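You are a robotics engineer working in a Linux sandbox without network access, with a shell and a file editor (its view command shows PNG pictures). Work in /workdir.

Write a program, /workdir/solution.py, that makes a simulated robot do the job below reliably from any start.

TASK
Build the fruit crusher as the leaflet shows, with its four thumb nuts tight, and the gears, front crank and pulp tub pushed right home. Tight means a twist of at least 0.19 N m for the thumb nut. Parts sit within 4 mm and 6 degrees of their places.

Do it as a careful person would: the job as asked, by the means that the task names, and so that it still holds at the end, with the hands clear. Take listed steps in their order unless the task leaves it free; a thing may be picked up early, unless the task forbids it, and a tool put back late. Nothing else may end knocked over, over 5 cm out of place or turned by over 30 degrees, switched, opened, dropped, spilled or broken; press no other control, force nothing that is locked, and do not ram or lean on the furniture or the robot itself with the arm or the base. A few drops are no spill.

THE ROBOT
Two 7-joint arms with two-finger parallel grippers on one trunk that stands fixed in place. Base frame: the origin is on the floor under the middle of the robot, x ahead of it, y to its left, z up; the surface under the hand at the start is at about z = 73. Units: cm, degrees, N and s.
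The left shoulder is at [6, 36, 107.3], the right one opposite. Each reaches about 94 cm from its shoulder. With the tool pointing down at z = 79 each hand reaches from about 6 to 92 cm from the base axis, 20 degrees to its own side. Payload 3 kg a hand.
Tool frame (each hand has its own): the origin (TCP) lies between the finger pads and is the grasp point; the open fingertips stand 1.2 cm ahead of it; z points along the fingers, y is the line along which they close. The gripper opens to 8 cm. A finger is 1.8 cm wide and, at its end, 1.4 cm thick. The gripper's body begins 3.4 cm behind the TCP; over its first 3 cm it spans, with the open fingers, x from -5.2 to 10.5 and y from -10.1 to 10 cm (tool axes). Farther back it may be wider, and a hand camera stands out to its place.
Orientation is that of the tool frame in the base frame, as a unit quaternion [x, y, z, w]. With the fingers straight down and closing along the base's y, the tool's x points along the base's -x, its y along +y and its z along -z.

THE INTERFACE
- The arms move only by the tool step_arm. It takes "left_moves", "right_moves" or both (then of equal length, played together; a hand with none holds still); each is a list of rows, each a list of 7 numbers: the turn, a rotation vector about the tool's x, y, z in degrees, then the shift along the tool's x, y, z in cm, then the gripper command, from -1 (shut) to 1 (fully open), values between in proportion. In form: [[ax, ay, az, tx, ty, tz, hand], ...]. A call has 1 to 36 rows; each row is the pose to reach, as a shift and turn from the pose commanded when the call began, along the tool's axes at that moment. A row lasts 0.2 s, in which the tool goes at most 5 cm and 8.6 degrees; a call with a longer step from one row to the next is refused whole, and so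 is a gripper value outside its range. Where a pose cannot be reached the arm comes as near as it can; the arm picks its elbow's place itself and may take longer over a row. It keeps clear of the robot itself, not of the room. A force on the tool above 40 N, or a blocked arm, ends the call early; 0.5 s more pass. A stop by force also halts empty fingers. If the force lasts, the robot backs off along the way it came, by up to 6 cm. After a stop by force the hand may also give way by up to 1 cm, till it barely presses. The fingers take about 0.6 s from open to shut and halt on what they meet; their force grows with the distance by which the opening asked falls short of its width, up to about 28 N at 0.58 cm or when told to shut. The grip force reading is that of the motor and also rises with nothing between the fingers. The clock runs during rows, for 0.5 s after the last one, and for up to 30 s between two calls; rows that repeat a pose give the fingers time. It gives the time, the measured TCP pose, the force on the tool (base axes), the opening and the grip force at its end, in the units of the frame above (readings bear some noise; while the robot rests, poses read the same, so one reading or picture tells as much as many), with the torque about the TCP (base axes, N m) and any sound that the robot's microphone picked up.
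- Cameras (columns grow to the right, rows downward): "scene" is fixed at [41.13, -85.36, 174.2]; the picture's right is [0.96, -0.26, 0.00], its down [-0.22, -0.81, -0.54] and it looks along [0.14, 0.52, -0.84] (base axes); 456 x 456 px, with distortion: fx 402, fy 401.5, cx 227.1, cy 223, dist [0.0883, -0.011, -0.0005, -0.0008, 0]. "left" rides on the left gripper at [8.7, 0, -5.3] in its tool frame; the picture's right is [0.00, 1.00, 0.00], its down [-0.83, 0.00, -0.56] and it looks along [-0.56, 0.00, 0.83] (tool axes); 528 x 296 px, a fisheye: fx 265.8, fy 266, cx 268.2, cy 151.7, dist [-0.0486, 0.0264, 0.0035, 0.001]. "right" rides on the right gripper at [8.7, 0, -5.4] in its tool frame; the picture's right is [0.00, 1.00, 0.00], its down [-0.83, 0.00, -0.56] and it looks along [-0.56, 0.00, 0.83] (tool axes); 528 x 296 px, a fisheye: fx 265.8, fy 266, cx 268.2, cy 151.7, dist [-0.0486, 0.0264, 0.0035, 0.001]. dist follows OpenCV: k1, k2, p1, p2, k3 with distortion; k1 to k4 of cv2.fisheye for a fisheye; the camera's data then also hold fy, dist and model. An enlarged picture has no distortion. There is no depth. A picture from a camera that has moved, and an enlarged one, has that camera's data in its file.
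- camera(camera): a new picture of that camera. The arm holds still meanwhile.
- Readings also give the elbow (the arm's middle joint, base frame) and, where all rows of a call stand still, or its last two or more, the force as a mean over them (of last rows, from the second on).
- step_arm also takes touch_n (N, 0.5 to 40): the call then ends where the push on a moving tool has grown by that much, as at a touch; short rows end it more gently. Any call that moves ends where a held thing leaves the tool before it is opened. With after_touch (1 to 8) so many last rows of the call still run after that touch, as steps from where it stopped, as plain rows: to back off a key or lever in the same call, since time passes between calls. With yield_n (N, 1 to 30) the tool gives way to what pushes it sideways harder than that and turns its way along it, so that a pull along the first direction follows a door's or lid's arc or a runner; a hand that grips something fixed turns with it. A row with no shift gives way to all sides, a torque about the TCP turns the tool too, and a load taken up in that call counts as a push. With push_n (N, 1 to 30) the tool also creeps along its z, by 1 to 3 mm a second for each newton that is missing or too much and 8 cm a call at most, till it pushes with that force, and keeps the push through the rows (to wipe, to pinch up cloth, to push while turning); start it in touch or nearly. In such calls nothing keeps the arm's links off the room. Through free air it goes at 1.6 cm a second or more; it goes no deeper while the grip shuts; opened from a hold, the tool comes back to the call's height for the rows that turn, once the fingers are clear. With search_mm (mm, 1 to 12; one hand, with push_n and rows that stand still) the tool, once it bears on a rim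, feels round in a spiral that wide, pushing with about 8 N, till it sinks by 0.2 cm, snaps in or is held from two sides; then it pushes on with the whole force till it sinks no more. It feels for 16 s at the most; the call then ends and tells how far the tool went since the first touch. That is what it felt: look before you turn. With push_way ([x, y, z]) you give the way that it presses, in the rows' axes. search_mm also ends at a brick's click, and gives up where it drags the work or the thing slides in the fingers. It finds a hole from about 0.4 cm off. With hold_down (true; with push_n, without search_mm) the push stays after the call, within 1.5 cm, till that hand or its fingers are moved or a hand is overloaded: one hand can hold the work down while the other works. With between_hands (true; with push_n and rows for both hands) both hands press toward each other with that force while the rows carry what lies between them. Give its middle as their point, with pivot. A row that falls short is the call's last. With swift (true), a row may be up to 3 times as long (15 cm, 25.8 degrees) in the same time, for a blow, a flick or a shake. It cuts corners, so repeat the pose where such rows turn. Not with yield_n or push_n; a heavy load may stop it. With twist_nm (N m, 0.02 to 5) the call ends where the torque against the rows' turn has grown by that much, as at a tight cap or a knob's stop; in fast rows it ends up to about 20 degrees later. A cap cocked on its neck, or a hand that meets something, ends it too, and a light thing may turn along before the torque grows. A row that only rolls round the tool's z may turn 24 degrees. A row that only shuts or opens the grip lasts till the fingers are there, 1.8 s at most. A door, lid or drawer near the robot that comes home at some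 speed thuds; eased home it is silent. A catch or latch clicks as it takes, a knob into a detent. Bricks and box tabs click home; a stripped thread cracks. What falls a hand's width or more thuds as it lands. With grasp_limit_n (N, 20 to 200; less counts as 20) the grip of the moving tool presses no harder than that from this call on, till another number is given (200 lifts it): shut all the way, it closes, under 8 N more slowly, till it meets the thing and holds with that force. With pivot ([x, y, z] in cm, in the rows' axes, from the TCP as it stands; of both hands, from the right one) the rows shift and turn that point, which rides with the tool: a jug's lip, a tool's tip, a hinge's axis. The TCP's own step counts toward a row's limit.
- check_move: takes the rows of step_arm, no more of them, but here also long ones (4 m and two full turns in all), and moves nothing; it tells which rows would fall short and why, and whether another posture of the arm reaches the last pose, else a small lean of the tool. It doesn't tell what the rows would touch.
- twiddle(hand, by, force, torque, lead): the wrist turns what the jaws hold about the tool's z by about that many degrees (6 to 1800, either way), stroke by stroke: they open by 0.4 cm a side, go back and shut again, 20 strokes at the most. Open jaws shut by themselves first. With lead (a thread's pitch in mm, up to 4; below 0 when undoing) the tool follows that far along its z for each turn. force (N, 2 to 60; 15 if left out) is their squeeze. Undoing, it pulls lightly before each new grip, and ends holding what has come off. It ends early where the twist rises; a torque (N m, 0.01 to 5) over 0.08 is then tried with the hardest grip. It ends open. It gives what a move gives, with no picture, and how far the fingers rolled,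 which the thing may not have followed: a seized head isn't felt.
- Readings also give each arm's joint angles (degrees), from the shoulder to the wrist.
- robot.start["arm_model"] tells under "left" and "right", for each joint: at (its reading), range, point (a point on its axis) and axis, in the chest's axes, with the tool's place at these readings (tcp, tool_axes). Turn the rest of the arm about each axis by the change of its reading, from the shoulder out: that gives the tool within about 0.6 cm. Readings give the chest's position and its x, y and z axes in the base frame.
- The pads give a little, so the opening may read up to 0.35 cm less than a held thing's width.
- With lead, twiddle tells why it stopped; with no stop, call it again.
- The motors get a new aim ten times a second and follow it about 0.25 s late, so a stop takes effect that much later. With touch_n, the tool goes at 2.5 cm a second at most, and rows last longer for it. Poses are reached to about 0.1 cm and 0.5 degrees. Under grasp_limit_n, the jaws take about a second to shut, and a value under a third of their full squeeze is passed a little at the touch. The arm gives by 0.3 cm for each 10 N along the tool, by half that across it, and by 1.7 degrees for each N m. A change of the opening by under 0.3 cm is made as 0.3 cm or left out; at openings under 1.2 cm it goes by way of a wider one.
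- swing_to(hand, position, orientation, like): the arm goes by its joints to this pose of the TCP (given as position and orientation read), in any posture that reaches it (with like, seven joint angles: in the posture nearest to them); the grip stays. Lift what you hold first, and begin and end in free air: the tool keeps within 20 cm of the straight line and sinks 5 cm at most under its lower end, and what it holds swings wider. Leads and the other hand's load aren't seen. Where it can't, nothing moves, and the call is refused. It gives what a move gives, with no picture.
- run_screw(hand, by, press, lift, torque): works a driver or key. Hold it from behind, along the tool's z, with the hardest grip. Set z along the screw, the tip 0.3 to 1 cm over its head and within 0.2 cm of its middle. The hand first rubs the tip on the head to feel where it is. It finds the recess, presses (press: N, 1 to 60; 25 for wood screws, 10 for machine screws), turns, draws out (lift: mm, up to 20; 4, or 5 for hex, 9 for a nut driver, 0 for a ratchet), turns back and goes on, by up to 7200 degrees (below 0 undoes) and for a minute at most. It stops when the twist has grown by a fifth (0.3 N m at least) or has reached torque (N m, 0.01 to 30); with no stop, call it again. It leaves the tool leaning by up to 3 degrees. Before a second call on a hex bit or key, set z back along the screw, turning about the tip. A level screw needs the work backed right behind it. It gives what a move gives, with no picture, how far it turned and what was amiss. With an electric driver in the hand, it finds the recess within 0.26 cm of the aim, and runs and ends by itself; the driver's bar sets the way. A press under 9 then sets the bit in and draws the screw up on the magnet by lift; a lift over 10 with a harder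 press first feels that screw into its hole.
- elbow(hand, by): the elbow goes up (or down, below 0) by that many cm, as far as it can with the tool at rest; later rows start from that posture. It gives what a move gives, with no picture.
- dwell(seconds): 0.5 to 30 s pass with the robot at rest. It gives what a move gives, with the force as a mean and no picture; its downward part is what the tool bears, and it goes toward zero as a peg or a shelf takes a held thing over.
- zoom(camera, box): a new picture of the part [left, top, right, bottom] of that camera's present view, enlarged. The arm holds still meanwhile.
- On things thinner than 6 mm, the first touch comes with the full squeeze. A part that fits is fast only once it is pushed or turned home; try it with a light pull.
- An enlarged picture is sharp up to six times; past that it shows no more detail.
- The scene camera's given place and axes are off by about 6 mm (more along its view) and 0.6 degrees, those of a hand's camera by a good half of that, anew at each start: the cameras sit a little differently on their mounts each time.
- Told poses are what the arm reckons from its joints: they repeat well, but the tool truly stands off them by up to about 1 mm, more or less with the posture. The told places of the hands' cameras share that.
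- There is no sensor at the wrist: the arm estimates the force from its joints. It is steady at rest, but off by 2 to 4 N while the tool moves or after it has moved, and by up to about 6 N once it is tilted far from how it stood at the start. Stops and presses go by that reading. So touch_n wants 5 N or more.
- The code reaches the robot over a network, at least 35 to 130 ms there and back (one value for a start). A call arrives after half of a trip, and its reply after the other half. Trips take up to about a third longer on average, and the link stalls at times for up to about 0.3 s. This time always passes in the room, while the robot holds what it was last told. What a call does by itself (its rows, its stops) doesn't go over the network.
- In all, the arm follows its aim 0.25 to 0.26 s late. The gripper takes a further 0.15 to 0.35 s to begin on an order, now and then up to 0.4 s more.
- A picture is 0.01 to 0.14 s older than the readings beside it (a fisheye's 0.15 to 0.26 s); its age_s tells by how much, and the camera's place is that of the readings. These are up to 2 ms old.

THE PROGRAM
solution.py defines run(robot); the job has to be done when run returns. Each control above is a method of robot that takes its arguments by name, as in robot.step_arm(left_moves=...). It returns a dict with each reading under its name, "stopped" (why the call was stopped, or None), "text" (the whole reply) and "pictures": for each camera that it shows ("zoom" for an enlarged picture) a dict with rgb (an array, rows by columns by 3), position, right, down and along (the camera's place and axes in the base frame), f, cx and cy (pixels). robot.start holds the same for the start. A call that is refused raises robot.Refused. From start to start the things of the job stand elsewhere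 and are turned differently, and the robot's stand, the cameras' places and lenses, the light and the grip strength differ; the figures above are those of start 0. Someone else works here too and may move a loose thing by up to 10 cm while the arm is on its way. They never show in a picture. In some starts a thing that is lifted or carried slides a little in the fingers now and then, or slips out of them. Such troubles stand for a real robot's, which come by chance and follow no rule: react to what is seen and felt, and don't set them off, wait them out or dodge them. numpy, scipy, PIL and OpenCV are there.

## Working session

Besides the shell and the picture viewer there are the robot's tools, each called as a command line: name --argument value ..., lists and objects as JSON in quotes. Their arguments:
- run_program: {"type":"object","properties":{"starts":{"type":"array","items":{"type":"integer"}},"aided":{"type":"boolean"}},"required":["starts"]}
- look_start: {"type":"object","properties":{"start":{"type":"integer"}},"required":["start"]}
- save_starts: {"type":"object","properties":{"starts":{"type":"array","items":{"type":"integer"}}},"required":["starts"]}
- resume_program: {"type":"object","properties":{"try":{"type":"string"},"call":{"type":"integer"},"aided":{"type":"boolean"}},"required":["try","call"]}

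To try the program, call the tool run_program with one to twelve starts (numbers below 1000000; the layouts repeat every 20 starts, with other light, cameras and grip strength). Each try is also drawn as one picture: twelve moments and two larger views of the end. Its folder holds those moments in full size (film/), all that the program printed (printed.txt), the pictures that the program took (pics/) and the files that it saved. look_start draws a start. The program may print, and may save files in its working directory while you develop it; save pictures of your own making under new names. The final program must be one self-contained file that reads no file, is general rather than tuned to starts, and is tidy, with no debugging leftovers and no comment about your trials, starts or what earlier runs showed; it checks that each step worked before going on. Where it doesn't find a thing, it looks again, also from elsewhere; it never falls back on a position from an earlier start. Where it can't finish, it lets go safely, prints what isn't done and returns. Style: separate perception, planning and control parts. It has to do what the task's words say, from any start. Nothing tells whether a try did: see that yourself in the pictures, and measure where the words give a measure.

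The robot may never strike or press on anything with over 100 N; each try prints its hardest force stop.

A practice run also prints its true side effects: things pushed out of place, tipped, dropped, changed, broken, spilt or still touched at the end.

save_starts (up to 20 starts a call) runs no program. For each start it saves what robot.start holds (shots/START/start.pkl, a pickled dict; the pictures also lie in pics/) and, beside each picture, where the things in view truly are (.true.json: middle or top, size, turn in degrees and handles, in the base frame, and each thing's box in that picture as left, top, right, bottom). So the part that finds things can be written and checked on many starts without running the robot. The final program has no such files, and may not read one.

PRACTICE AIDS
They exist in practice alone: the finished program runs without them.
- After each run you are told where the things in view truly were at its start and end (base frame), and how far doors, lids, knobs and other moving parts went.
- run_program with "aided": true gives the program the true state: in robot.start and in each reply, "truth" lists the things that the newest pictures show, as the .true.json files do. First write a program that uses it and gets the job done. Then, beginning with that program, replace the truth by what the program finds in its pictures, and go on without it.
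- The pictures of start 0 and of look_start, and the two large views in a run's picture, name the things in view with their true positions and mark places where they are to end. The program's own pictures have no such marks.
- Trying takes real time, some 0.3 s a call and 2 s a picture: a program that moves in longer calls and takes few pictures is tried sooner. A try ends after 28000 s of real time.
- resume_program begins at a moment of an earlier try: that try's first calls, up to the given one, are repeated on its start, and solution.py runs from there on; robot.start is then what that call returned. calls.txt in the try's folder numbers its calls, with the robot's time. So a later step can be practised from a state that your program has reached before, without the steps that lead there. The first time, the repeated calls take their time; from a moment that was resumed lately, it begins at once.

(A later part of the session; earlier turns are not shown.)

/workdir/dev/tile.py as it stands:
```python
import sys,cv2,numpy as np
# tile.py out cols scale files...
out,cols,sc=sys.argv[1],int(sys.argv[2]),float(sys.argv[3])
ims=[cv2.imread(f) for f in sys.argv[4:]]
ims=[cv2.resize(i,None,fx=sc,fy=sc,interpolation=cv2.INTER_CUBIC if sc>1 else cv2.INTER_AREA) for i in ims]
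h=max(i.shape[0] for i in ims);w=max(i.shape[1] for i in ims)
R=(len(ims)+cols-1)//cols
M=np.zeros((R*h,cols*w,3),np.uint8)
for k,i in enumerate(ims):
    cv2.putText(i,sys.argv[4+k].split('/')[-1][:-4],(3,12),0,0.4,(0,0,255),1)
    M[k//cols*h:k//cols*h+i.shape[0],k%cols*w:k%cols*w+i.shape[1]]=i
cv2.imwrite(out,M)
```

```bash
cd /workdir && cat src/55_handle.py src/60_job.py; ls dev; cat dev/mk.sh dev/build.sh dev/lg.sh dev/env.py dev/sub.py
```

```text
class Handler:
    """Looks at, picks up, carries and lines up things, with one arm at a time."""

    def __init__(self, robot):
        self.robot = robot
        self.left, self.right = Arm(robot, "left"), Arm(robot, "right")
        self.arm = self.left
        self.scene = Scene()
        self.planner = Planner(self.scene, [self.right, self.left])
        self.frames = {}
        self.headroom = TALLEST
        self.load = self.grip = self.grasp = None

    # ---- Moving ----

    def obstacles(self):
        return Obstacles(self.scene.level + self.headroom, self.scene.bodies(self.load))

    def movers(self, tool):
        held = [(self.load.shape, tool @ self.grasp)] if self.load else []
        return hand_bodies(tool, self.arm.opening) + held

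    def travel(self, goal):
        arm = self.arm
        path = route(arm.kinematics, arm.joints, arm.tool, goal, self.movers, self.obstacles())
        arm.follow(path, 0.6 if self.load else 1.0)
        if abs(arm.joints[2]) > 30:
            arm.raise_elbow()

    def park(self):
        side = 1 if self.arm is self.left else -1
        self.travel(hold(self.arm.kinematics.shoulder + [24, side * 26, 4], side * 30))

    def use(self, arm):
        if arm is not self.arm:
            self.park()
            self.arm = arm

    # ---- Looking ----

    def look(self, target, distance, radius, yaw=None, lean=30):
        """A view of a ball about the target, or None if the arm can't get there."""
        yaw = self.arm.kinematics.bearing(target) if yaw is None else yaw
        for pose in viewpoints(self.arm, self.obstacles(), target, distance, yaw, lean):
            self.travel(pose)
            return self.arm.picture(target, radius)
        return None

    def find_frame(self):
        self.use(self.right)
        for spot in ((58, -15), (58, 15), (58, -45)):
            wide = self.look([*spot, TABLE_Z], 50, 50, yaw=0, lean=20)
            for patch in wide.patches("green")[:2] if wide else ():
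                view = self.look(wide.on_level(patch, TABLE_Z + 8), 40, 21, yaw=0)
                found = self.scene.sightings([view], Finder("frame"), 1) if view else []
                for pose, _ in found:
                    self.scene.things.append(Thing("frame", pose @ turn(Z, 180 * (pose[0, 0] < 0))))
                    return
        raise Setback("the frame is nowhere to be seen")

    def calibrate_camera(self):
        arm = self.arm
        target = apply(self.scene.frame, [0, 0, 10])
        bearing = arm.kinematics.bearing(target)
        side = 1 if arm is self.right else -1
        views = [self.look(target, 32, 15, bearing + side * swing, 10) for swing in (-70, 40, 150)]
        pads = []
        for opening in (6.5, 2.0):
            arm.set_jaws(opening)
            pads.append(arm.picture(apply(arm.tool, PAD_MIDDLE * Z), opening / 2 + 2.4))
        arm.set_jaws(8)
        arm.correction, self.frames[arm] = calibrate([v for v in views if v], pads, self.scene.frame)
        note('calibrated', arm.side, arm.correction, to_twist(self.frames[arm]))  #D
        self.scene.move_frame(self.frames[arm])
        self.scene.level = np.mean([frame[2, 3] for frame in self.frames.values()])

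    def sweep(self, spots, swing=0):
        """Views from above of spots given in the frame's axes."""
        targets = apply(self.scene.frame, [(*spot, 0) for spot in spots])
        views = [self.look(target, 47, 26, self.arm.kinematics.bearing(target) + swing)
                 for target in targets]
        return [view for view in views if view]

    def survey(self):
        self.find_frame()
        views = []
        for arm in (self.right, self.left):
            self.use(arm)
            self.calibrate_camera()
            views += self.sweep(STATIONS[arm.side])
        missing = self.scene.take_stock(views)
        note('missing', missing)  #D
        self.headroom = 0

    def locate(self, thing):
        """Measures a loose thing from close by. Tells whether it is still there."""
        view = self.arm.picture(thing.middle, thing.shape.radius + 1.5)
        swivel = min(4, np.degrees(0.2 / thing.shape.radius))
        slack = [0.25, 0.25, 0.06, 0.2, 3 if thing.kind in ("roller", "gear") else 0.2, swivel]
        pivot = shift(*thing.middle) @ turn(Z, heading(thing.pose[:3, 1]) - 90)
        pose, rating = search([view], thing.shape, thing.pose, slack, self.scene.bodies(thing), pivot)
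        note('locate', thing.kind, twist_between(thing.pose, pose), rating)  #D
        show(view, [(thing.shape, pose)], self.scene.bodies(thing), f'locate {rating:.2f}')  #D
        if rating > SURE:
            thing.pose = pose
        return rating > SURE

    def measure_frame(self, view, *without):
        """Takes the frame's pose from a view, so that the arm's own errors drop out."""
        scene = self.scene
        scene.move_frame(self.frames[self.arm])
        pivot = shift(*self.arm.tool[:3, 3])
        pose, rating = search([view], SHAPES["frame"], scene.frame, [0.12] * 3 + [0.15] * 3,
                              scene.bodies(scene.things[0], *without), pivot)
        note('frame', twist_between(pivot, pose @ inverse(scene.frame) @ pivot), rating)  #D
        if rating > 0.35:
            scene.move_frame(pose)

    def measure_load(self, view):
        """Takes from a view how the load sits between the pads."""
        tool, load = self.arm.tool, self.load
        pivot = tool @ shift(z=PAD_MIDDLE)
        pose, rating = max((search([view], load.shape, tool @ self.grasp, slack,
                                   self.scene.bodies(load), pivot) for slack in (SNUG, SLIPPED)),
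                           key=lambda result: result[1])
        note('load', load.kind, to_twist(inverse(tool) @ pose @ self.grip.pose), rating)  #D
        show(view, [(load.shape, pose)], [], f'load {rating:.2f}')  #D
        if rating < SURE:
            raise Setback(f"the {load.kind} doesn't sit in the hand as it should")
        load.pose, self.grasp = pose, inverse(tool) @ pose

    def inspect(self, thing, slack, radius=None):
        """Measures a thing on the frame. Returns its pose in the frame's axes, or None."""
        view = self.arm.picture(thing.middle, radius or thing.shape.radius + 3)
        self.measure_frame(view)
        others = self.scene.bodies(thing)
        pose, rating = search([view], thing.shape, thing.pose, slack, others, thing.pose)
        note('inspect', thing.kind, to_twist(inverse(self.scene.frame) @ pose), rating)  #D
        show(view, [(thing.shape, pose), others[0]], others[1:], f'inspect {rating:.2f}')  #D
        if rating < SURE:
            return None
        thing.pose = pose
        return inverse(self.scene.frame) @ pose

    # ---- Handling ----

    def pick(self, move):
        thing, grip = move.thing, move.grip
        self.use(move.arm)
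        arm = self.arm
        arm.jaws = grip.width + SPARE_OPENING
        self.travel(thing.pose @ move.symmetry @ grip.pose @ shift(z=-HOVER))
        if not self.locate(thing):
            raise Setback(f"the {thing.kind} is no longer where it was")
        tool = thing.pose @ move.symmetry @ grip.pose
        arm.follow([tool @ shift(z=-4)], 0.5)
        if not arm.creep([tool], 2.0):
            raise Setback(f"something is in the way of the {thing.kind}")
        arm.set_jaws(0)
        if not -0.5 < arm.opening - grip.width < 0.3:
            raise Setback(f"the jaws missed the {thing.kind}")
        self.load, self.grip, self.grasp = thing, grip, inverse(grip.pose)
        arm.follow([pose @ grip.pose for pose in way_out(thing.kind, arm.tool @ self.grasp)], 0.25)
        self.measure_load(arm.picture(apply(arm.tool @ self.grasp, thing.shape.middle) / 2
                                      + arm.tool[:3, 3] / 2, thing.shape.radius + 1))

    def carrying_to(self, place):
        """The tool pose that has the load at a place given in the frame's axes."""
        return self.scene.frame @ place @ inverse(self.grasp)

    def line_up(self, place, focus, radius):
        """Brings the load to a place on the frame by looking at both in one view."""
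        self.travel(self.carrying_to(shift(z=1.5) @ place))
        for _ in range(4):
            view = self.arm.picture(apply(self.scene.frame, focus), radius)
            self.measure_load(view)
            self.measure_frame(view)
            show(view, [(self.load.shape, self.load.pose), self.scene.bodies()[0]], self.scene.bodies(self.load)[1:], 'line up')  #D
            goal = self.carrying_to(place)
            distance, angle = gap(self.arm.tool, goal)
            note('line up', twist_between(self.arm.tool, goal))  #D
            if distance < 0.25 and angle < 1:
                return view
            self.arm.creep([goal], 2.0)

    def slide(self, *places, speed=0.8, touch=9):
        """Eases the load through places on the frame. Returns the place where it ends."""
        self.arm.creep([self.carrying_to(place) for place in places], speed, touch)
        note('slide', to_twist(inverse(self.scene.frame @ places[-1]) @ self.arm.tool @ self.grasp), self.arm.stopped)  #D
        return inverse(self.scene.frame) @ self.arm.tool @ self.grasp

    def shove(self, point, way, attitude, opening, run_up):
        """Pushes with the fingertips toward a point of the frame. Returns how far short they end."""
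        arm = self.arm
        corners = apply(attitude, PAD.corners * [1, 0, 1])
        tip = corners[np.argmax(corners @ way)]

        def short_by(distance):
            return self.scene.frame @ shift(*(point - distance * way - tip)) @ attitude

        arm.jaws = opening
        self.travel(shift(z=5) @ short_by(run_up))
        if not arm.creep([short_by(run_up)], 2.5):
            raise Setback("something is in the way of the fingers")
        for d in np.arange(run_up, -0.7, -0.15):  #D
            if not arm.creep([short_by(d)], 1, 30) or np.linalg.norm(arm.force) > 28: break  #D
            note('shove', d, (point - apply(inverse(self.scene.frame) @ arm.tool, tip)) @ way, arm.force)  #D
        short = (point - apply(inverse(self.scene.frame) @ arm.tool, tip)) @ way
        note('shoved', short, arm.force)  #D
        arm.play([short_by(short + 0.8), short_by(short + 1.6)])
        return short

    def let_go(self, spare=0.8):
        self.load.pose = self.arm.tool @ self.grasp
        self.load = None
        self.arm.set_jaws(self.grip.width + spare)

    def withdraw(self, distance=HOVER):
        self.arm.follow([self.arm.tool @ shift(z=-distance)], 0.3)


# ======================================================================================
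# The job
# ======================================================================================

class Builder(Handler):
    """The leaflet's steps. Places are given in the frame's axes."""

    def fetch(self, kind, way_in):
        move = self.planner.to_seat(kind, [self.scene.frame @ place for place in way_in])
        if move is None:
            raise Setback(f"no {kind} can be brought to its place")
        note('move', move.arm.side, kind, move.thing.middle, move.cost)  #D
        self.pick(move)
        self.scene.move_frame(self.frames[self.arm])
        return self.load

    def fit_block(self, end, side):
        seat = shift(end * SHAFT_X, side * WALL_Y, NOTCH_FLOOR + 1.3)
        block = self.fetch("block", [shift(z=4.5) @ seat, seat])
        self.line_up(shift(z=3.4) @ seat, seat[:3, 3] + 2 * Z, 5)
        self.slide(shift(z=2.9) @ seat)
        self.slide(shift(z=2.0) @ seat, speed=0.5)
        self.slide(shift(z=-0.1) @ seat)
        self.let_go()
        block.fitted = True
        self.withdraw()
        self.inspect(block, [0.1, 0.1, 0.1, 1, 1, 1])

    def fit_roller(self, end):
        """The roller only just fits between the blocks. So its far end is rested on the far
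        block, and its near end is swung down, dipped in and drawn to the near block."""
        seat = shift(end * SHAFT_X, 0, SHAFT_Z)

        def resting(tilt):
            return (shift(end * SHAFT_X, BODY_Y + 0.55, WALL_TOP + 0.05) @ turn(X, -tilt)
                    @ shift(0, -BODY_Y, 2.28))

        roller = self.fetch("roller", [shift(z=4) @ resting(HANG), resting(HANG / 2), seat])
        self.line_up(shift(z=2.5) @ resting(HANG), seat[:3, 3] + [0, -1, 2], 13)
        self.slide(shift(z=1) @ resting(HANG - 10), resting(HANG - 15), speed=1.5)
        self.slide(*[resting(tilt) for tilt in np.linspace(HANG - 15, -5, 7)[1:]], speed=2, touch=15)
        drawn = self.slide(shift(y=-0.8) @ resting(-5), speed=0.5, touch=12)
        self.slide(shift(0, drawn[1, 3] + 0.45, -0.05) @ seat, touch=15)
        self.let_go()
        roller.fitted, roller.pose = True, self.scene.frame @ seat
        self.withdraw()
        self.inspect(roller, [0.1, 0.1, 0.1, 0.5, 2, 0.5])

    def fit_bar(self, side):
        seat = shift(0, side * WALL_Y, WALL_TOP + 0.5)
        bar = self.fetch("bar", [shift(z=4.5) @ seat, shift(z=0.6) @ seat])
        self.line_up(shift(z=3.2) @ seat, apply(shift(z=3.2) @ seat @ self.grip.pose, [4.5, 0, 1]), 9)
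        self.slide(shift(z=2.7) @ seat)
        self.slide(shift(z=1.9) @ seat, speed=0.5)
        self.slide(shift(z=0.5) @ seat)
        self.let_go()
        bar.fitted, bar.pose = True, self.scene.frame @ seat
        self.withdraw()
        self.inspect(bar, [0.1, 0.1, 0.15, 0.5, 0.7, 0.5])

    def fit_nut(self, end, side):
        seat = shift(end * STUD_X, side * WALL_Y, STUD_TOP + 1.6)
        nut = self.fetch("nut", [shift(z=2) @ seat, seat])
        self.line_up(shift(z=0.9) @ seat, seat[:3, 3] - Z, 5)
        self.slide(shift(z=0.3) @ seat)
        self.slide(shift(z=-1.4) @ seat, speed=0.4, touch=6)
        self.load = None
        for _ in range(4):
            self.arm.read(self.robot.twiddle(hand=self.arm.side, by=1260, force=15, torque=0.36, lead=1.5))
            note('nut z', (inverse(self.scene.frame) @ self.arm.tool @ self.grasp)[:3, 3])  #D
            if self.arm.stopped:
                break
        self.arm.jaws = self.arm.opening
        nut.fitted, nut.pose = True, self.arm.tool @ self.grasp
        self.withdraw()
        self.inspect(nut, [0.05, 0.05, 0.3, 0.5, 0.5, 0.1])

    def shaft_roll(self, view, end):
        """How far the square of a shaft is turned about y."""
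        roller = min((thing for thing in self.scene.things if thing.kind == "roller"),
                     key=lambda thing: -end * thing.middle[0])
        place = self.scene.frame @ shift(end * SHAFT_X, 0, SHAFT_Z)
        pose, rating = search([view], SHAFT, place, [0.05, 0.1, 0.05, 0.1, 20, 0.1],
                              self.scene.bodies(roller), place)
        roll = wrap(to_twist(inverse(place) @ pose)[4], 90)
        note('shaft', to_twist(inverse(place) @ pose), rating)  #D
        show(view, [(SHAFT, pose)], self.scene.bodies(roller), f'shaft {rating:.2f}')  #D
        return roll

    def fit_gear(self, end):
        def on_shaft(y, roll):
            return shift(end * SHAFT_X, y, SHAFT_Z) @ turn(Y, roll)

        wanted = -15 if end > 0 else 0
        gear = self.fetch("gear", [on_shaft(-12, 0), on_shaft(-9.35, wanted)])
        view = self.line_up(on_shaft(-12, 0), [end * SHAFT_X, -9, SHAFT_Z], 6)
        roll = self.shaft_roll(view, end)
        self.slide(on_shaft(-11.4, roll))
        self.slide(on_shaft(-10.5, roll), speed=0.5)
        self.slide(on_shaft(-9.35, roll), touch=15)
        self.slide(on_shaft(-9.35, wanted), speed=1.5)
        self.let_go(0.5)
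        gear.fitted = True
        self.withdraw(4)
        self.shove(np.array([end * SHAFT_X, SHOULDER_Y - 1.39, SHAFT_Z]), Y, hold((0, 0, 0), 90, -25), 1.8, 2.3)
        gear.pose = self.scene.frame @ on_shaft(SHOULDER_Y - 0.695, wanted)
        self.withdraw(5)
        self.inspect(gear, [0.05, 0.3, 0.05, 0.5, 4, 0.5])

    def fit_crank(self):
        def on_shaft(y, roll):
            return shift(-SHAFT_X, y, SHAFT_Z) @ turn(Y, roll)

        crank = self.fetch("crank", [on_shaft(-11.5, 0), on_shaft(-8.6, 0)])
        view = self.line_up(shift(z=2.5) @ on_shaft(-11.5, 0), [-SHAFT_X + 2, -11, SHAFT_Z + 1], 8)
        roll = self.shaft_roll(view, -1)
        self.slide(on_shaft(-11.3, roll), speed=2)
        self.slide(on_shaft(-10.7, roll))
        self.slide(on_shaft(-9.9, roll), speed=0.5)
        self.slide(on_shaft(-8.6, roll), touch=15)
        self.let_go()
        crank.fitted = True
        self.withdraw(5)
        self.inspect(crank, [0.05, 0.3, 0.05, 0.5, 30, 0.5])
        self.shove(np.array([-SHAFT_X, SHOULDER_Y - 1.39 - 2.9, SHAFT_Z]), Y, hold((0, 0, 0), 90, -25), 0, 1.5)
        self.withdraw(5)
        self.inspect(crank, [0.05, 0.3, 0.05, 0.5, 30, 0.5])

    def fit_hopper(self):
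        seat = shift(z=SEAT_TOP)
        hopper = self.fetch("hopper", [shift(z=3) @ seat, seat])
        self.line_up(shift(z=2) @ seat, [0, 0, SEAT_TOP + 3], 14)
        self.slide(shift(z=1.0) @ seat)
        self.slide(shift(z=-0.1) @ seat, speed=0.5)
        self.let_go()
        hopper.fitted = True
        self.withdraw()
        self.inspect(hopper, [0.15, 0.15, 0.2, 1.5, 1.5, 1])

    def fit_tub(self):
        seat = shift(0.25, 0, BOARD_TOP)
        tub = self.fetch("tub", [shift(-17.5, 0, 0.5) @ seat, shift(-5, 0, 0) @ seat])
        self.line_up(shift(-17.5, 0, 0.5) @ seat, [-13, 0, 5], 12)
        self.slide(shift(-15.5, 0, 0.45) @ seat)
        self.slide(shift(-5, 0, 0.4) @ seat, speed=2.5)
        self.slide(shift(-5, 0, 0) @ seat)
        self.let_go()
        tub.fitted = True
        self.withdraw(4)
        self.shove(apply(seat, [-10, 0, 3.7]), X, hold((0, 0, 0), 0, -30), 0, 5.6)
        tub.pose = self.scene.frame @ seat
        self.withdraw(5)
        self.inspect(tub, [0.3, 0.2, 0.05, 0.2, 0.2, 1.5])

    def steps(self):
        corners = [(end, side) for side in SIGNS for end in SIGNS]
        return ([("survey", self.survey, ())]
                + [("block", self.fit_block, corner) for corner in corners]
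                + [("roller", self.fit_roller, (end,)) for end in SIGNS]
                + [("bar", self.fit_bar, (side,)) for side in SIGNS]
                + [("nut", self.fit_nut, corner) for corner in corners]
                + [("gear", self.fit_gear, (end,)) for end in SIGNS]
                + [("crank", self.fit_crank, ()), ("hopper", self.fit_hopper, ()),
                   ("tub", self.fit_tub, ())])
build.sh
cL.npy
cR.npy
env.py
hooks.py
lg.sh
m_frame.py
m_leaf.py
m_parts.py
m_roller.py
meas.py
mk.sh
mont.py
sub.py
t_cal.py
t_fr.py
t_stock.py
tile.py
tr.py
x_cal.py
x_rol.py
x_run.py
x_survey.py
xlib.py
#!/bin/bash
# mk.sh LAST [run step]  -> dev build, optionally resuming at a step of a run
cd /workdir
if [ -n "$2" ]; then f=$(ls runs/$2*/state_$(printf %02d $3)_*.pkl | tail -1); echo "RESUME='$(base64 -w0 $f)'" > /tmp/cfg.py; echo $f; else echo "RESUME=None" > /tmp/cfg.py; fi
echo "LAST=$1" >> /tmp/cfg.py
dev/build.sh /tmp/cfg.py dev/x_run.py $EXTRA
#!/bin/bash
# build.sh final            -> tidy solution.py
# build.sh [extra files]    -> dev build with hooks
cd /workdir
if [ "$1" = final ]; then cat src/*.py | grep -v '#D$' > solution.py
else cat src/*.py dev/hooks.py "$@" > solution.py; fi
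python3 -m py_compile solution.py && wc -l solution.py
#!/bin/bash
# lg.sh [run] : compact log (no dwell/zoom, no joints)
r=$(ls -d /workdir/runs/${1}* | tail -1)
grep -v -e '\. dwell' -e '\. zoom' -e 'T stopped in row' $r/log.txt | sed -E 's/ j \[[^]]*\]//; s/ +/ /g; s/\[ /[/g; s/^\[([0-9]+) [0-9]+s\]/\1/; s/\. step_arm/./; s/; the commanded pose.*//; s/the force on the tool changed by as much as was asked/TOUCH/; s/ M \[[^]]*\]//' | cut -c1-${2:-330}
import os
os.environ['OMP_NUM_THREADS']=os.environ['OPENBLAS_NUM_THREADS']='1'
import json,sys,glob,time,pickle
for _f in sorted(glob.glob('/workdir/src/*.py')): exec(compile(open(_f).read(),_f,'exec'))
np.set_printoptions(suppress=True,linewidth=160)
def load(f):
    c=json.load(open(f[:-4]+'.json'));c['rgb']=cv2.imread(f)[:,:,::-1].copy();v=View(c,np.eye(4),8);v.name=f;return v
def draw(v,items,sc=1.0,txt=None):
    im=cv2.resize(v.rgb[:,:,::-1],None,fx=sc,fy=sc,interpolation=cv2.INTER_CUBIC if sc>1 else cv2.INTER_AREA)
    for k,(sh,T) in enumerate(items):
        _,px,_,_=v.edges_of(sh,T,[o for j,o in enumerate(items) if j!=k])
        for p in px: cv2.circle(im,tuple(np.round(((p+.5)*sc-.5)*16).astype(int)),8,(255,0,255),-1,cv2.LINE_AA,4)
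    if txt: cv2.putText(im,txt,(3,14),0,0.45,(0,0,255),1)
    return im
def tile(ims,cols,out):
    ims=list(ims)
    while len(ims)%cols: ims.append(np.zeros_like(ims[0]))
    cv2.imwrite(out,np.vstack([np.hstack(ims[i:i+cols]) for i in range(0,len(ims),cols)]))
def loadrun(run):
    run=run if '/' in run else glob.glob(f'/workdir/runs/{run}*')[0]
    recs=[]
    with open(run+'/views.pkl','rb') as f:
        while True:
            try: recs.append(pickle.load(f))
            except EOFError: break
    files=sorted(glob.glob(run+'/pics/*_zoom.png'),key=lambda f:int(f.split('/')[-1].split('_')[0]))[-len(recs):]
    out=[]
    for f,r in zip(files,recs):
        v=load(f); v.__dict__.update(r); v.screens=hand_bodies(v.tool,v.opening)[:3]; v.pose=v.corrected(r['correction'] if r['correction'].shape==(6,) else np.zeros(6)); out.append(v)
    return out
def note(*a): pass
NAMES={'bearing block':'block','fluted roller':'roller','gear':'gear','keeper bar':'bar','crank':'crank','hopper':'hopper','pulp tub':'tub','thumb nut':'nut'}
def truth(start):
    seen={}
    for f in glob.glob(f'/workdir/shots/{start%20}/pics/*.true.json'):
        for t in json.load(open(f))['things']: seen[(t['name'],tuple(t['centre']))]=(NAMES[t['name']],np.array(t['centre']),t['yaw'])
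    return list(seen.values())
FRAMES=[(60,-20),(60,-15),(45,-10),(60,-10),(60,-15),(55,-15),(65,-15),(50,-10),(55,-5),(55,-5),(55,-5),(60,-5),(45,-5),(60,-25),(55,-10),(60,-20),(60,-5),(75,-15),(45,-25),(65,-25)]
def survey_views(run):
    V=loadrun(run); fr=np.load(os.path.dirname(V[0].name)+'/../frame.npy'); fr=shift(*fr[:3,3])@turn(Z,heading(fr[:3,0])); out=[]
    for side in ('left','right'):
        W=[v for v in V if v.side==side]; pads=[v for v in W if v.opening<7]; k=W.index(pads[-1]); fv=[v for v in W[k+1:k+5] if v.focal>505]
        c,f=calibrate(fv,pads,fr)
        for v in W:
            if v not in pads: v.pose=v.corrected(c); out.append(v)
    return out,f
def show(*a): pass
def keep_view(*a): pass
class FakeRobot: pass
def restore(run, step):
    d=pickle.load(open(sorted(glob.glob(f'/workdir/runs/{run}*/state_{step:02d}_*.pkl'))[-1],'rb'))
    r=FakeRobot(); r.start=dict(d['start'],pictures=d['pics']); b=Builder(r)
    for a in (b.left,b.right): a.__dict__.update(d['arms'][a.side]); b.frames[a]=d['frames'][a.side]
    b.arm,b.scene.level,b.headroom=getattr(b,d['arm']),d['level'],d['headroom']
    for t in d['things']: b.scene.things.append(Thing(t['kind'],t['pose'])); b.scene.things[-1].__dict__.update(t)
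    return b
def shown(run):
    run=glob.glob(f'/workdir/runs/{run}*')[0]; out={}
    with open(run+'/shown.pkl','rb') as f:
        while True:
            try: d=pickle.load(f); out[d['call']]=d
            except EOFError: break
    return out
def sub(f,a,b):
    f=f if '/' in f else __import__('glob').glob(f'/workdir/src/{f}*')[0]
    s=open(f).read(); assert s.count(a)==1,(f,a,s.count(a)); open(f,'w').write(s.replace(a,b))
def between(f,a,b,new):
    f=f if '/' in f else __import__('glob').glob(f'/workdir/src/{f}*')[0]
    s=open(f).read(); i=s.index(a); j=s.index(b,i+1) if b else len(s); open(f,'w').write(s[:i]+new+s[j:])
```

```bash
cd /workdir && cat dev/hooks.py dev/x_run.py; dev/lg.sh 022 260 | head -120
```

```text
# ---------------------------------------------------------------- dev hooks
import time as _time, pickle as _pickle, os as _os
np.set_printoptions(suppress=True, linewidth=200, precision=2)
_CALLS = [0]
_T0 = _time.time()
def note(*a):
    with open('log.txt', 'a') as f: print(f'[{_CALLS[0]} {_time.time()-_T0:.0f}s]', *[np.round(x, 3) if isinstance(x, (float, np.floating)) else x for x in a], file=f)
def keep_view(arm, view):
    view.call = _CALLS[0]
    with open('views.pkl', 'ab') as f:
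        _pickle.dump(dict(call=_CALLS[0], side=arm.side, tool=arm.tool, opening=arm.opening, correction=arm.correction, truth=_TRUTH[0]), f)
_TRUTH = [None]
class Logged:
    def __init__(s, robot): s._r = robot; s.start = robot.start; s.Refused = robot.Refused
    def __getattr__(s, name):
        if name.startswith('_'): raise AttributeError(name)
        def call(**kw):
            try: r = getattr(s._r, name)(**kw)
            except s.Refused as e:
                note('  REFUSED', name, e); raise
            _CALLS[0] += 1
            if r.get('truth') is not None: _TRUTH[0] = r['truth']
            h = kw.get('hand') or kw.get('camera') or ('left' if 'left_moves' in kw else 'right')
            o = {k: v for k, v in kw.items() if not k.endswith('_moves') and k not in ('hand', 'box', 'camera')}
            if name == 'zoom' or h + '_position' not in r: note('  .', name, h[0], r['text'][:300] if name == 'check_move' else '')
            else:
                rows = kw.get(h + '_moves', [])
                note('  .', name, h[0], len(rows), np.array(rows[-1]) if rows else '', o or '', 'p', np.array(r[h + '_position']), 'F', np.array(r[h + '_force']).round(1), 'M', np.array(r[h + '_moment']),
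                     'w', r[h + '_gripper_width'], 'g', r[h + '_grasp_force'], 'j', np.array(r[h + '_joint angles']).round().astype(int), r['stopped'] or '')
                extra = [l for l in r['text'].split('\n') if l.strip() and not l.startswith(('left_', 'right_', 'chest', 'time', 'truth', 'left joints', 'right joints'))]
                if extra: note('    T', ' | '.join(extra)[:500])
            return r
        return call
def show(view, items, others=(), txt=''):
    im = np.ascontiguousarray(view.rgb[:, :, ::-1])
    for k, (sh, T) in enumerate(items):
        px = view.edges_of(sh, T, [o for j, o in enumerate(items) if j != k] + list(others))[1]
        for p in px: cv2.circle(im, tuple(np.round(p * 16).astype(int)), 10, (255, 0, 255) if k == 0 else (0, 255, 255), -1, cv2.LINE_AA, 4)
    cv2.putText(im, txt, (3, 520), 0, 0.6, (0, 0, 255), 2)
    cv2.imwrite(f'o{_CALLS[0]:04d}.jpg', im, [cv2.IMWRITE_JPEG_QUALITY, 88])
    names = {id(v): k for k, v in SHAPES.items()}
    with open('shown.pkl', 'ab') as f:
        _pickle.dump(dict(call=view.call, txt=txt, items=[(names.get(id(s)), T) for s, T in items], others=[(names.get(id(s)), T) for s, T in others]), f)

def save_state(b, k):
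    d = dict(step=k, calls=_CALLS[0], start={a: v for a, v in b.robot.start.items() if a not in ('pictures', 'truth')},
             pics={s: {a: (v if a != 'rgb' else v[:4, :4]) for a, v in b.robot.start['pictures'][s].items()} for s in ('left', 'right')},
             arms={a.side: {x: v for x, v in a.__dict__.items() if x not in ('robot', 'kinematics')} for a in (b.left, b.right)},
             frames={a.side: f for a, f in b.frames.items()}, arm=b.arm.side, level=b.scene.level, headroom=b.headroom,
             things=[{x: v for x, v in t.__dict__.items() if x != 'shape'} for t in b.scene.things])
    _pickle.dump(d, open(f'state_{k:02d}_{_CALLS[0]}.pkl', 'wb'))
def run(robot):
    import base64
    robot = Logged(robot); first = 0
    if RESUME:
        d = _pickle.loads(base64.b64decode(RESUME)); robot.start = dict(d['start'], pictures=d['pics'])
    b = Builder(robot)
    if RESUME:
        first, _CALLS[0] = d['step'], d['calls']
        for a in (b.left, b.right): a.__dict__.update(d['arms'][a.side]); b.frames[a] = d['frames'][a.side]
        b.arm, b.scene.level, b.headroom = getattr(b, d['arm']), d['level'], d['headroom']
        for t in d['things']: b.scene.things.append(Thing(t['kind'], t['pose'])); b.scene.things[-1].__dict__.update(t)
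    for k, (name, f, args) in enumerate(b.steps()):
        if first <= k <= LAST + 1:
            save_state(b, k)
            if k > LAST: break
            note('=====', k, name, args); f(*args)
261 ===== 10 nut (-1, 1)
261 ===== 11 nut (1, -1)
261 ===== 12 nut (-1, -1)
261 ===== 13 gear (1,)
261 move right gear [39.81 -43.44 77.09] 2.267
262 . r 14 [-12.92 12.2 83.34 46.29 15.77 12. -0.35] p [42.06 -43.36 86.44] F [0.9 -1.9 -0.5] w 2.59 g 0.0 
264 locate gear [0.05 -0.1 0.05 -0.03 0.04 -0.04] 0.892
265 . r 4 [-0.17 0.11 0.05 -0.27 -0.23 3.47 -0.35] p [41.46 -43.57 83.05] F [1.1 -1.1 1.7] w 2.59 g 0.2 
266 . r 11 [0.23 -0.23 -0.36 -0.01 -0.01 4.05 -0.35] {'touch_n': 10} p [40.42 -43.61 79.15] F [-1.1 -1.1 1.1] w 2.59 g 0.1 
267 . r 1 [0. 0. 0. 0. 0. 0. -1.] p [40.42 -43.57 79.15] F [-1.1 -1.1 0.7] w 1.37 g 26.4 
268 . r 7 [0. 0. 0. 1.3 -0. -4.83 -1. ] p [40.36 -43.54 84.11] F [-0.3 -1.8 -2.6] w 1.37 g 26.3 
270 load gear [0.05 0.02 -0. -0.27 0.11 0.06] 0.919
271 . r 19 [0.24 -15.08 -1.19 -15.32 26.92 -8.27 -1. ] p [57.78 -16.94 88.18] F [-0.4 -2.4 0.7] w 1.37 g 25.9 
273 load gear [0.08 0.05 0.05 -0.26 0.15 0.03] 0.811
273 frame [0.05 -0.04 0.13 -0.06 0.07 0.12] 0.788
273 line up [0.12 -0.08 -1.43 -0.05 0.36 0.02]
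274 . r 4 [0.05 0.36 -0.02 -0.11 -0.08 1.43 -1. ] {'touch_n': 10} p [57.87 -17.02 86.7 ] F [0.2 -1.3 -0.5] w 1.37 g 26.5 
276 load gear [0.03 0.05 0.08 -0.23 0.05 0.13] 0.764
276 frame [0.08 -0.03 0.08 -0.07 0.09 0.06] 0.681
276 line up [0.01 0.01 0.03 -0.26 -0.09 0.07]
276 shaft [0.08 -0.09 -0.01 -0.02 -8.7 0.06] 0.855
277 . r 7 [0.28 -8.79 -0.05 0.32 0.61 -0. -1. ] {'touch_n': 9} p [57.66 -16.42 86.74] F [0.1 -1.2 -1.1] w 1.37 g 26.1 
277 slide [0.09 -0.01 -0. -0.07 0.19 0.07] None
278 . r 10 [-0.07 -0.18 0.07 0.1 0.91 -0.01 -1. ] {'touch_n': 9} p [57.57 -15.84 86.77] F [0.1 -3.7 -0.7] w 1.37 g 26.0 stopped in row 10 (right hand): TOUCH
278 slide [0.03 -0.34 0.04 -0.41 -0.27 0.1 ] stopped in row 10 (right hand): TOUCH
279 . r 10 [-0.41 0.27 0.1 0.01 1.48 0.02 -1. ] {'touch_n': 15} p [57.64 -15.81 86.78] F [-0.1 -3.8 -0.5] w 1.37 g 25.4 stopped in row 6 (right hand): TOUCH
279 slide [0.08 -1.47 0.04 -0.45 0.07 -0.36] stopped in row 6 (right hand): TOUCH
280 . r 5 [-0.45 -6.37 -0.31 0.33 1.45 0.03 -1. ] {'touch_n': 9} p [57.56 -15.86 86.69] F [0.7 -2.7 -0.5] w 1.37 g 26.2 stopped in row 3 (right hand): TOUCH
280 slide [0.07 -1.49 -0.04 0.18 4.19 0.17] stopped in row 3 (right hand): TOUCH
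281 . r 1 [0. 0. 0. 0. 0. 0. -0.53] p [57.6 -15.83 86.7 ] F [-0.6 -2.8 -1.1] w 1.87 g 0.1 
282 . r 6 [0. 0. 0. 0. 0. -4. -0.53] p [56.82 -15.85 90.61] F [0.6 -2. -0.8] w 1.87 g 0.0 
283 . r 15 [-28.22 -10.92 -85.48 -0.92 -1.01 0.7 -0.55] p [57.86 -16.86 90.1 ] F [0.9 -0.9 -2.1] w 1.87 g 0.0 
284 . r 10 [-0.08 0.31 0.17 2.14 -0. 4.52 -0.55] {'touch_n': 10} p [57.85 -16.86 85.08] F [-0.4 -0.4 1.3] w 1.87 g 0.0 
285 . r 1 [0.16 -0.08 0.12 -0.02 -0.01 -0.02 -0.55] {'touch_n': 30} p [57.85 -16.85 85.12] F [-1.1 -1.1 0.4] w 1.87 g 0.0 
285 shove 2.3 3.591 [-1.1 -1.1 0.4]
286 . r 1 [-0.1 -0.08 -0.32 -0.13 -0.01 0.08 -0.55] {'touch_n': 30} p [57.87 -16.66 85.12] F [0.6 -1.8 -1.1] w 1.87 g 0.0 
286 shove 2.15 3.411 [0.6 -1.8 -1.1]
287 . r 1 [0.16 -0.08 0.12 -0.09 0.01 0.06 -0.55] {'touch_n': 30} p [57.89 -16.58 85.12] F [0.6 -1.9 -1. ] w 1.87 g 0.1 
287 shove 2.0 3.331 [0.6 -1.9 -1. ]
288 . r 1 [0.16 -0.08 0.12 -0.15 0.03 0.09 -0.55] {'touch_n': 30} p [57.83 -16.42 85.1 ] F [2. -3.8 -2.1] w 1.87 g 0.2 
288 shove 1.85 3.162 [2. -3.8 -2.1]
289 . r 1 [-0.34 0.32 -0.27 -0.15 -0.03 0.07 -0.55] {'touch_n': 30} p [57.82 -16.27 85.1 ] F [1. -3.6 -2.1] w 1.87 g 0.0 
289 shove 1.7 3.019 [1. -3.6 -2.1]
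290 . r 1 [0.14 -0.1 0.04 -0.15 -0.04 0.07 -0.55] {'touch_n': 30} p [57.93 -16.09 85.1 ] F [-0.6 -2.9 -1.7] w 1.87 g 0.0 
290 shove 1.55 2.841 [-0.6 -2.9 -1.7]
291 . r 1 [0.16 -0.08 0.12 -0.13 0.07 0.05 -0.55] {'touch_n': 30} p [57.87 -15.91 85.08] F [1. -2.6 -1.1] w 1.87 g 0.0 
291 shove 1.4 2.661 [1. -2.6 -1.1]
292 . r 1 [0.16 -0.08 0.12 -0.11 0.01 0.02 -0.55] {'touch_n': 30} p [57.83 -15.81 85.09] F [1.2 -2.1 -1.5] w 1.87 g 0.0 
292 shove 1.25 2.553 [1.2 -2.1 -1.5]
293 . r 1 [-0.46 -0. -0.08 -0.15 -0.03 0.05 -0.55] {'touch_n': 30} p [57.92 -15.74 85.16] F [1. -1.8 -1.8] w 1.87 g 0.1 
293 shove 1.1 2.484 [1. -1.8 -1.8]
294 . r 2 [-0.01 0.33 -0.26 -0.19 0.06 0.15 -0.55] {'touch_n': 30} p [57.84 -15.4 85.13] F [1.4 -3.1 -1.2] w 1.87 g 0.1 
294 shove 0.95 2.15 [1.4 -3.1 -1.2]
295 . r 1 [-0.14 -0.26 0.27 -0.03 -0.02 0.04 -0.55] {'touch_n': 30} p [57.84 -15.4 85.12] F [0.5 -2.7 -0.9] w 1.87 g 0.1 
295 shove 0.8 2.15 [0.5 -2.7 -0.9]
296 . r 1 [0.3 0.06 0. -0.17 -0.02 0.1 -0.55] {'touch_n': 30} p [57.86 -15.18 84.99] F [-0.1 -3.1 -0.9] w 1.87 g 0.0 
296 shove 0.65 1.93 [-0.1 -3.1 -0.9]
297 . r 1 [0.22 -0.02 0.02 -0.16 0. -0.05 -0.55] {'touch_n': 30} p [57.81 -15.09 85.16] F [1. -2.2 -1.9] w 1.87 g 0.1 
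297 shove 0.5 1.831 [1. -2.2 -1.9]
298 . r 1 [-0.32 -0.34 -0.19 -0.15 -0.05 0.13 -0.55] {'touch_n': 30} p [57.95 -14.94 85.17] F [0.9 -3.1 -2.6] w 1.87 g 0.0 
298 shove 0.35 1.693 [0.9 -3.1 -2.6]
299 . r 2 [0.02 0.41 0.23 -0.14 0.09 0.14 -0.55] {'touch_n': 30} p [57.82 -14.7 85.05] F [1.2 -1.8 -2.2] w 1.87 g 0.1 
299 shove 0.2 1.45 [1.2 -1.8 -2.2]
300 . r 1 [0.22 -0.02 0.02 -0.11 -0.04 -0.01 -0.55] {'touch_n': 30} p [57.84 -14.65 85.04] F [0.9 -1.3 -2.9] w 1.87 g 0.0 
300 shove 0.05 1.391 [0.9 -1.3 -2.9]
301 . r 2 [-0.32 -0.34 -0.19 -0.21 -0.02 0.02 -0.55] {'touch_n': 30} p [57.94 -14.39 85.19] F [1.1 -2.4 -2.8] w 1.87 g 0.0 
301 shove -0.1 1.14 [1.1 -2.4 -2.8]
302 . r 1 [0.22 -0.02 0.02 -0.04 0.08 0.11 -0.55] {'touch_n': 30} p [57.82 -14.35 85.08] F [1.8 -2.7 -1.5] w 1.87 g 0.1 
302 shove -0.25 1.1 [1.8 -2.7 -1.5]
303 . r 2 [-0.02 0.41 0.07 -0.19 -0.04 0.06 -0.55] {'touch_n': 30} p [57.82 -14.12 85.08] F [1. -3.5 -3.1] w 1.87 g 0.0 
303 shove -0.4 0.869 [1. -3.5 -3.1]
304 . r 1 [-0.16 -0.27 0.19 -0.12 -0.04 0.02 -0.55] {'touch_n': 30} p [57.9 -14.03 85.2 ] F [0. -3. -2.2] w 1.87 g 0.1 
304 shove -0.55 0.77 [0. -3. -2.2]
304 shoved 0.77 [0. -3. -2.2]
305 . r 2 [0.04 -0.1 -0.44 2.66 0.02 -1.13 -0.55] p [57.84 -16.88 85.01] F [-0.1 -0.9 -2.1] w 1.87 g 0.0 
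306 . r 6 [0. 0. 0. 0. 0. -5. -0.55] p [57.89 -19.05 89.57] F [0.1 -1.2 -2.6] w 1.87 g 0.0 
308 frame [-0.04 -0.03 0.12 -0.12 -0.16 -0.02] 0.76
308 inspect gear [2.65 -8.26 11.57 0.64 -10.89 0.3 ] 0.109
308 ===== 14 gear (-1,)
308 move right gear [39.71 -48.84 77.09] 2.163
309 . r 15 [8.55 31.31 92.35 28.32 15.75 -9.9 -0.35] p [42.21 -48.95 86.43] F [-0.3 -0.2 0.4] w 2.56 g 0.1 
311 locate gear [0.03 -0.1 0.03 0.19 0.05 -0.01] 0.881
312 . r 4 [-0.16 0.14 0.12 -0.02 -0.07 3.55 -0.35] p [41.26 -49.01 82.99] F [0.4 -0.3 0.3] w 2.56 g 0.0 
313 . r 10 [-0.17 0.14 0.23 -0.05 0.04 3.99 -0.35] {'touch_n': 10} p [40.3 -48.97 79.1 ] F [1.1 -2.5 0.8] w 2.56 g 0.0 
314 . r 1 [0. 0. 0. 0. 0. 0. -1.] p [40.32 -48.96 79.11] F [1.2 -2.5 0.8] w 1.37 g 26.3 
315 . r 7 [0. 0. 0. 1.29 0. -4.83 -1. ] p [40.39 -48.91 84.08] F [-0.1 -3.5 -1.7] w 1.37 g 26.1 
317 load gear [0.04 0.04 -0. -0.15 0.28 -0.66] 0.898
318 . r 20 [0.14 -15.13 -0.71 -10.03 32.23 -6.81 -1. ] p [52.61 -16.95 88.13] F [0. -1.4 0. ] w 1.37 g 25.9 
320 load gear [0.08 0.05 0.05 0.03 0.19 -0.33] 0.838
320 frame [0.06 -0.03 0.12 -0.04 -0.02 0.02] 0.805
320 line up [0.1 -0.05 -1.39 0.15 -0.46 0.26]
321 . r 4 [-0.15 -0.46 -0.26 -0.11 -0.05 1.39 -1. ] {'touch_n': 10} p [52.75 -17.01 86.69] F [-0.1 -2.1 -0.5] w 1.37 g 25.8 
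323 load gear [0.05 0.05 0.02 0.06 0.37 -0.21] 0.79
323 frame [0.09 -0.01 0.08 -0.05 -0.09 -0.07] 0.83
323 line up [-0.04 0.03 0.01 -0.07 0.09 0.29]
323 shaft [0.05 0.14 -0. -0.06 1.91 0.04] 0.865
324 . r 4 [0.08 2. -0.28 -0.03 0.63 -0.01 -1. ] {'touch_n': 9} p [52.73 -16.45 86.67] F [-0.3 -3.5 -0.1] w 1.37 g 25.5 
324 slide [-0.07 -0.07 -0.03 -0.16 0.06 0.05] None
325 . r 10 [-0.16 -0.06 0.05 -0.06 0.96 -0.03 -1. ] {'touch_n': 9} p [52.83 -15.82 86.72] F [-0.9 -4.1 -1.2] w 1.37 g 26.0 stopped in row 10 (right hand): TOUCH
325 slide [0.03 -0.35 0.02 -0.39 0.18 -0.07] stopped in row 10 (right hand): TOUCH
326 . r 10 [-0.39 -0.18 -0.06 0.04 1.48 0.01 -1. ] {'touch_n': 15} p [52.81 -15.83 86.72] F [-1.7 -4.1 -0.5] w 1.37 g 25.9 stopped in row 6 (right hand): TOUCH
326 slide [0.02 -1.5 0.02 -0.04 -0.16 -0.06] stopped in row 6 (right hand): TOUCH
327 . r 5 [-0.05 -1.74 -0.06 0.09 1.49 0.02 -1. ] {'touch_n': 9} p [52.81 -15.85 86.71] F [-1. -3.3 -0.2] w 1.37 g 25.8 stopped in row 3 (right hand): TOUCH
327 slide [0.03 -1.5 0.01 0.3 1.51 -0.06] stopped in row 3 (right hand): TOUCH
328 . r 1 [0. 0. 0. 0. 0. 0. -0.53] p [52.8 -15.84 86.71] F [-0.3 -1.9 -0.6] w 1.87 g 0.0 
328 T heard: thud
329 . r 6 [0. 0. 0. 0. 0. -4. -0.53] p [52.8 -15.78 90.73] F [-0.5 -0.5 -2.7] w 1.87 g 0.0 
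330 . r 16 [-18.96 -19.92 -88.88 0.11 -1.06 0.61 -0.55] p [52.66 -16.86 90.08] F [-0.4 -1.8 -2. ] w 1.87 g 0.1 
331 . r 10 [0.24 0.04 0.27 2.08 -0.02 4.51 -0.55] {'touch_n': 10} p [52.69 -16.89 85.16] F [1.4 -1.9 -0.9] w 1.87 g 0.0 
332 . r 1 [0.04 -0.02 -0.26 -0.03 0.02 0.06 -0.55] {'touch_n': 30} p [52.75 -16.85 85.07] F [-0.1 -2.2 -2.4] w 1.87 g 0.1 
332 shove 2.3 3.625 [-0.1 -2.2 -2.4]
333 . r 1 [-0.02 0.29 0.25 -0.17 0.08 0.03 -0.55] {'touch_n': 30} p [52.66 -16.67 85.17] F [0.9 -3.3 -2.1] w 1.87 g 0.1 
333 shove 2.15 3.444 [0.9 -3.3 -2.1]
334 . r 1 [0.05 0.23 0.15 -0.1 -0.01 0.11 -0.55] {'touch_n': 30} p [52.61 -16.48 85.1 ] F [-0.5 -2.4 -1.3] w 1.87 g 0.0 
334 shove 2.0 3.244 [-0.5 -2.4 -1.3]
335 . r 1 [0.18 -0.2 -0.38 -0.1 -0.06 0.03 -0.55] {'touch_n': 30} p [52.7 -16.45 85.06] F [0.6 -1.7 -1.6] w 1.87 g 0.0 
335 shove 1.85 3.22 [0.6 -1.7 -1.6]
336 . r 2 [-0.21 -0.02 0.13 -0.22 0.03 0.04 -0.55] {'touch_n': 30} p [52.62 -16.21 85.17] F [-0.8 -0.6 -2.2] w 1.87 g 0.1 
336 shove 1.7 2.981 [-0.8 -0.6 -2.2]
337 . r 1 [-0.19 -0.2 0.2 -0.09 -0.05 0.1 -0.55] {'touch_n': 30} p [52.7 -16.09 85.13] F [-0.5 -2.1 -2.3] w 1.87 g 0.2 
```

```bash
cd /workdir && ls runs/022*/ runs/022*/pics | head -80; python3 dev/tile.py view/a.png 2 1.4 runs/022*/o0276.jpg runs/022*/o0323.jpg; cat runs/022*/printed.txt | head; grep -n "^\[27[89]\|^\[280" runs/022*/log.txt | cut -c1-600
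```

```text
runs/022_start28/:
calls.txt
film
film.png
log.txt
o0264.jpg
o0270.jpg
o0273.jpg
o0276.jpg
o0308.jpg
o0311.jpg
o0317.jpg
o0320.jpg
o0323.jpg
o0355.jpg
o0358.jpg
o0364.jpg
o0367.jpg
o0370.jpg
pics
printed.txt
shown.pkl
solution.py
state_10_261.pkl
state_11_261.pkl
state_12_261.pkl
state_13_261.pkl
state_14_308.pkl
state_15_355.pkl
views.pkl

runs/022_start28/pics:
307_zoom.json
307_zoom.png
310_zoom.json
310_zoom.png
316_zoom.json
316_zoom.png
319_zoom.json
319_zoom.png
322_zoom.json
322_zoom.png
355_zoom.json
355_zoom.png
358_zoom.json
358_zoom.png
365_zoom.json
365_zoom.png
368_zoom.json
368_zoom.png
371_zoom.json
371_zoom.png
404_zoom.json
404_zoom.png
407_zoom.json
407_zoom.png
413_zoom.json
413_zoom.png
416_zoom.json
416_zoom.png
419_zoom.json
419_zoom.png
Traceback (most recent call last):
  File "solution.py", line 1643, in run
    note('=====', k, name, args); f(*args)
                                  ~^^^^^^^
  File "solution.py", line 1531, in fit_crank
    self.withdraw(5)
32:[278 32s]   . step_arm r 10 [-0.07 -0.18  0.07  0.1   0.91 -0.01 -1.  ] {'touch_n': 9} p [ 57.57 -15.84  86.77] F [ 0.1 -3.7 -0.7] M [0.3  0.07 0.14] w 1.37 g 26.0 j [ 18  17   3 132 -12  23  32] stopped in row 10 (right hand): the force on the tool changed by as much as was asked; the commanded pose now lies on the row's line, as far along as the tool got
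33:[278 32s]     T stopped in row 10 (right hand): the force on the tool changed by as much as was asked; the commanded pose now lies on the row's line, as far along as the tool got
34:[278 32s] slide [ 0.03 -0.34  0.04 -0.41 -0.27  0.1 ] stopped in row 10 (right hand): the force on the tool changed by as much as was asked; the commanded pose now lies on the row's line, as far along as the tool got
35:[279 35s]   . step_arm r 10 [-0.41  0.27  0.1   0.01  1.48  0.02 -1.  ] {'touch_n': 15} p [ 57.64 -15.81  86.78] F [-0.1 -3.8 -0.5] M [0.28 0.15 0.23] w 1.37 g 25.4 j [ 18  18   3 132 -12  24  32] stopped in row 6 (right hand): the force on the tool changed by as much as was asked; the commanded pose now lies on the row's line, as far along as the tool got
36:[279 35s]     T stopped in row 6 (right hand): the force on the tool changed by as much as was asked; the commanded pose now lies on the row's line, as far along as the tool got
37:[279 35s] slide [ 0.08 -1.47  0.04 -0.45  0.07 -0.36] stopped in row 6 (right hand): the force on the tool changed by as much as was asked; the commanded pose now lies on the row's line, as far along as the tool got
38:[280 37s]   . step_arm r 5 [-0.45 -6.37 -0.31  0.33  1.45  0.03 -1.  ] {'touch_n': 9} p [ 57.56 -15.86  86.69] F [ 0.7 -2.7 -0.5] M [0.18 0.23 0.16] w 1.37 g 26.2 j [ 18  17   3 133 -13  20  32] stopped in row 3 (right hand): the force on the tool changed by as much as was asked; the commanded pose now lies on the row's line, as far along as the tool got
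39:[280 37s]     T stopped in row 3 (right hand): the force on the tool changed by as much as was asked; the commanded pose now lies on the row's line, as far along as the tool got
40:[280 37s] slide [ 0.07 -1.49 -0.04  0.18  4.19  0.17] stopped in row 3 (right hand): the force on the tool changed by as much as was asked; the commanded pose now lies on the row's line, as far along as the tool got
```

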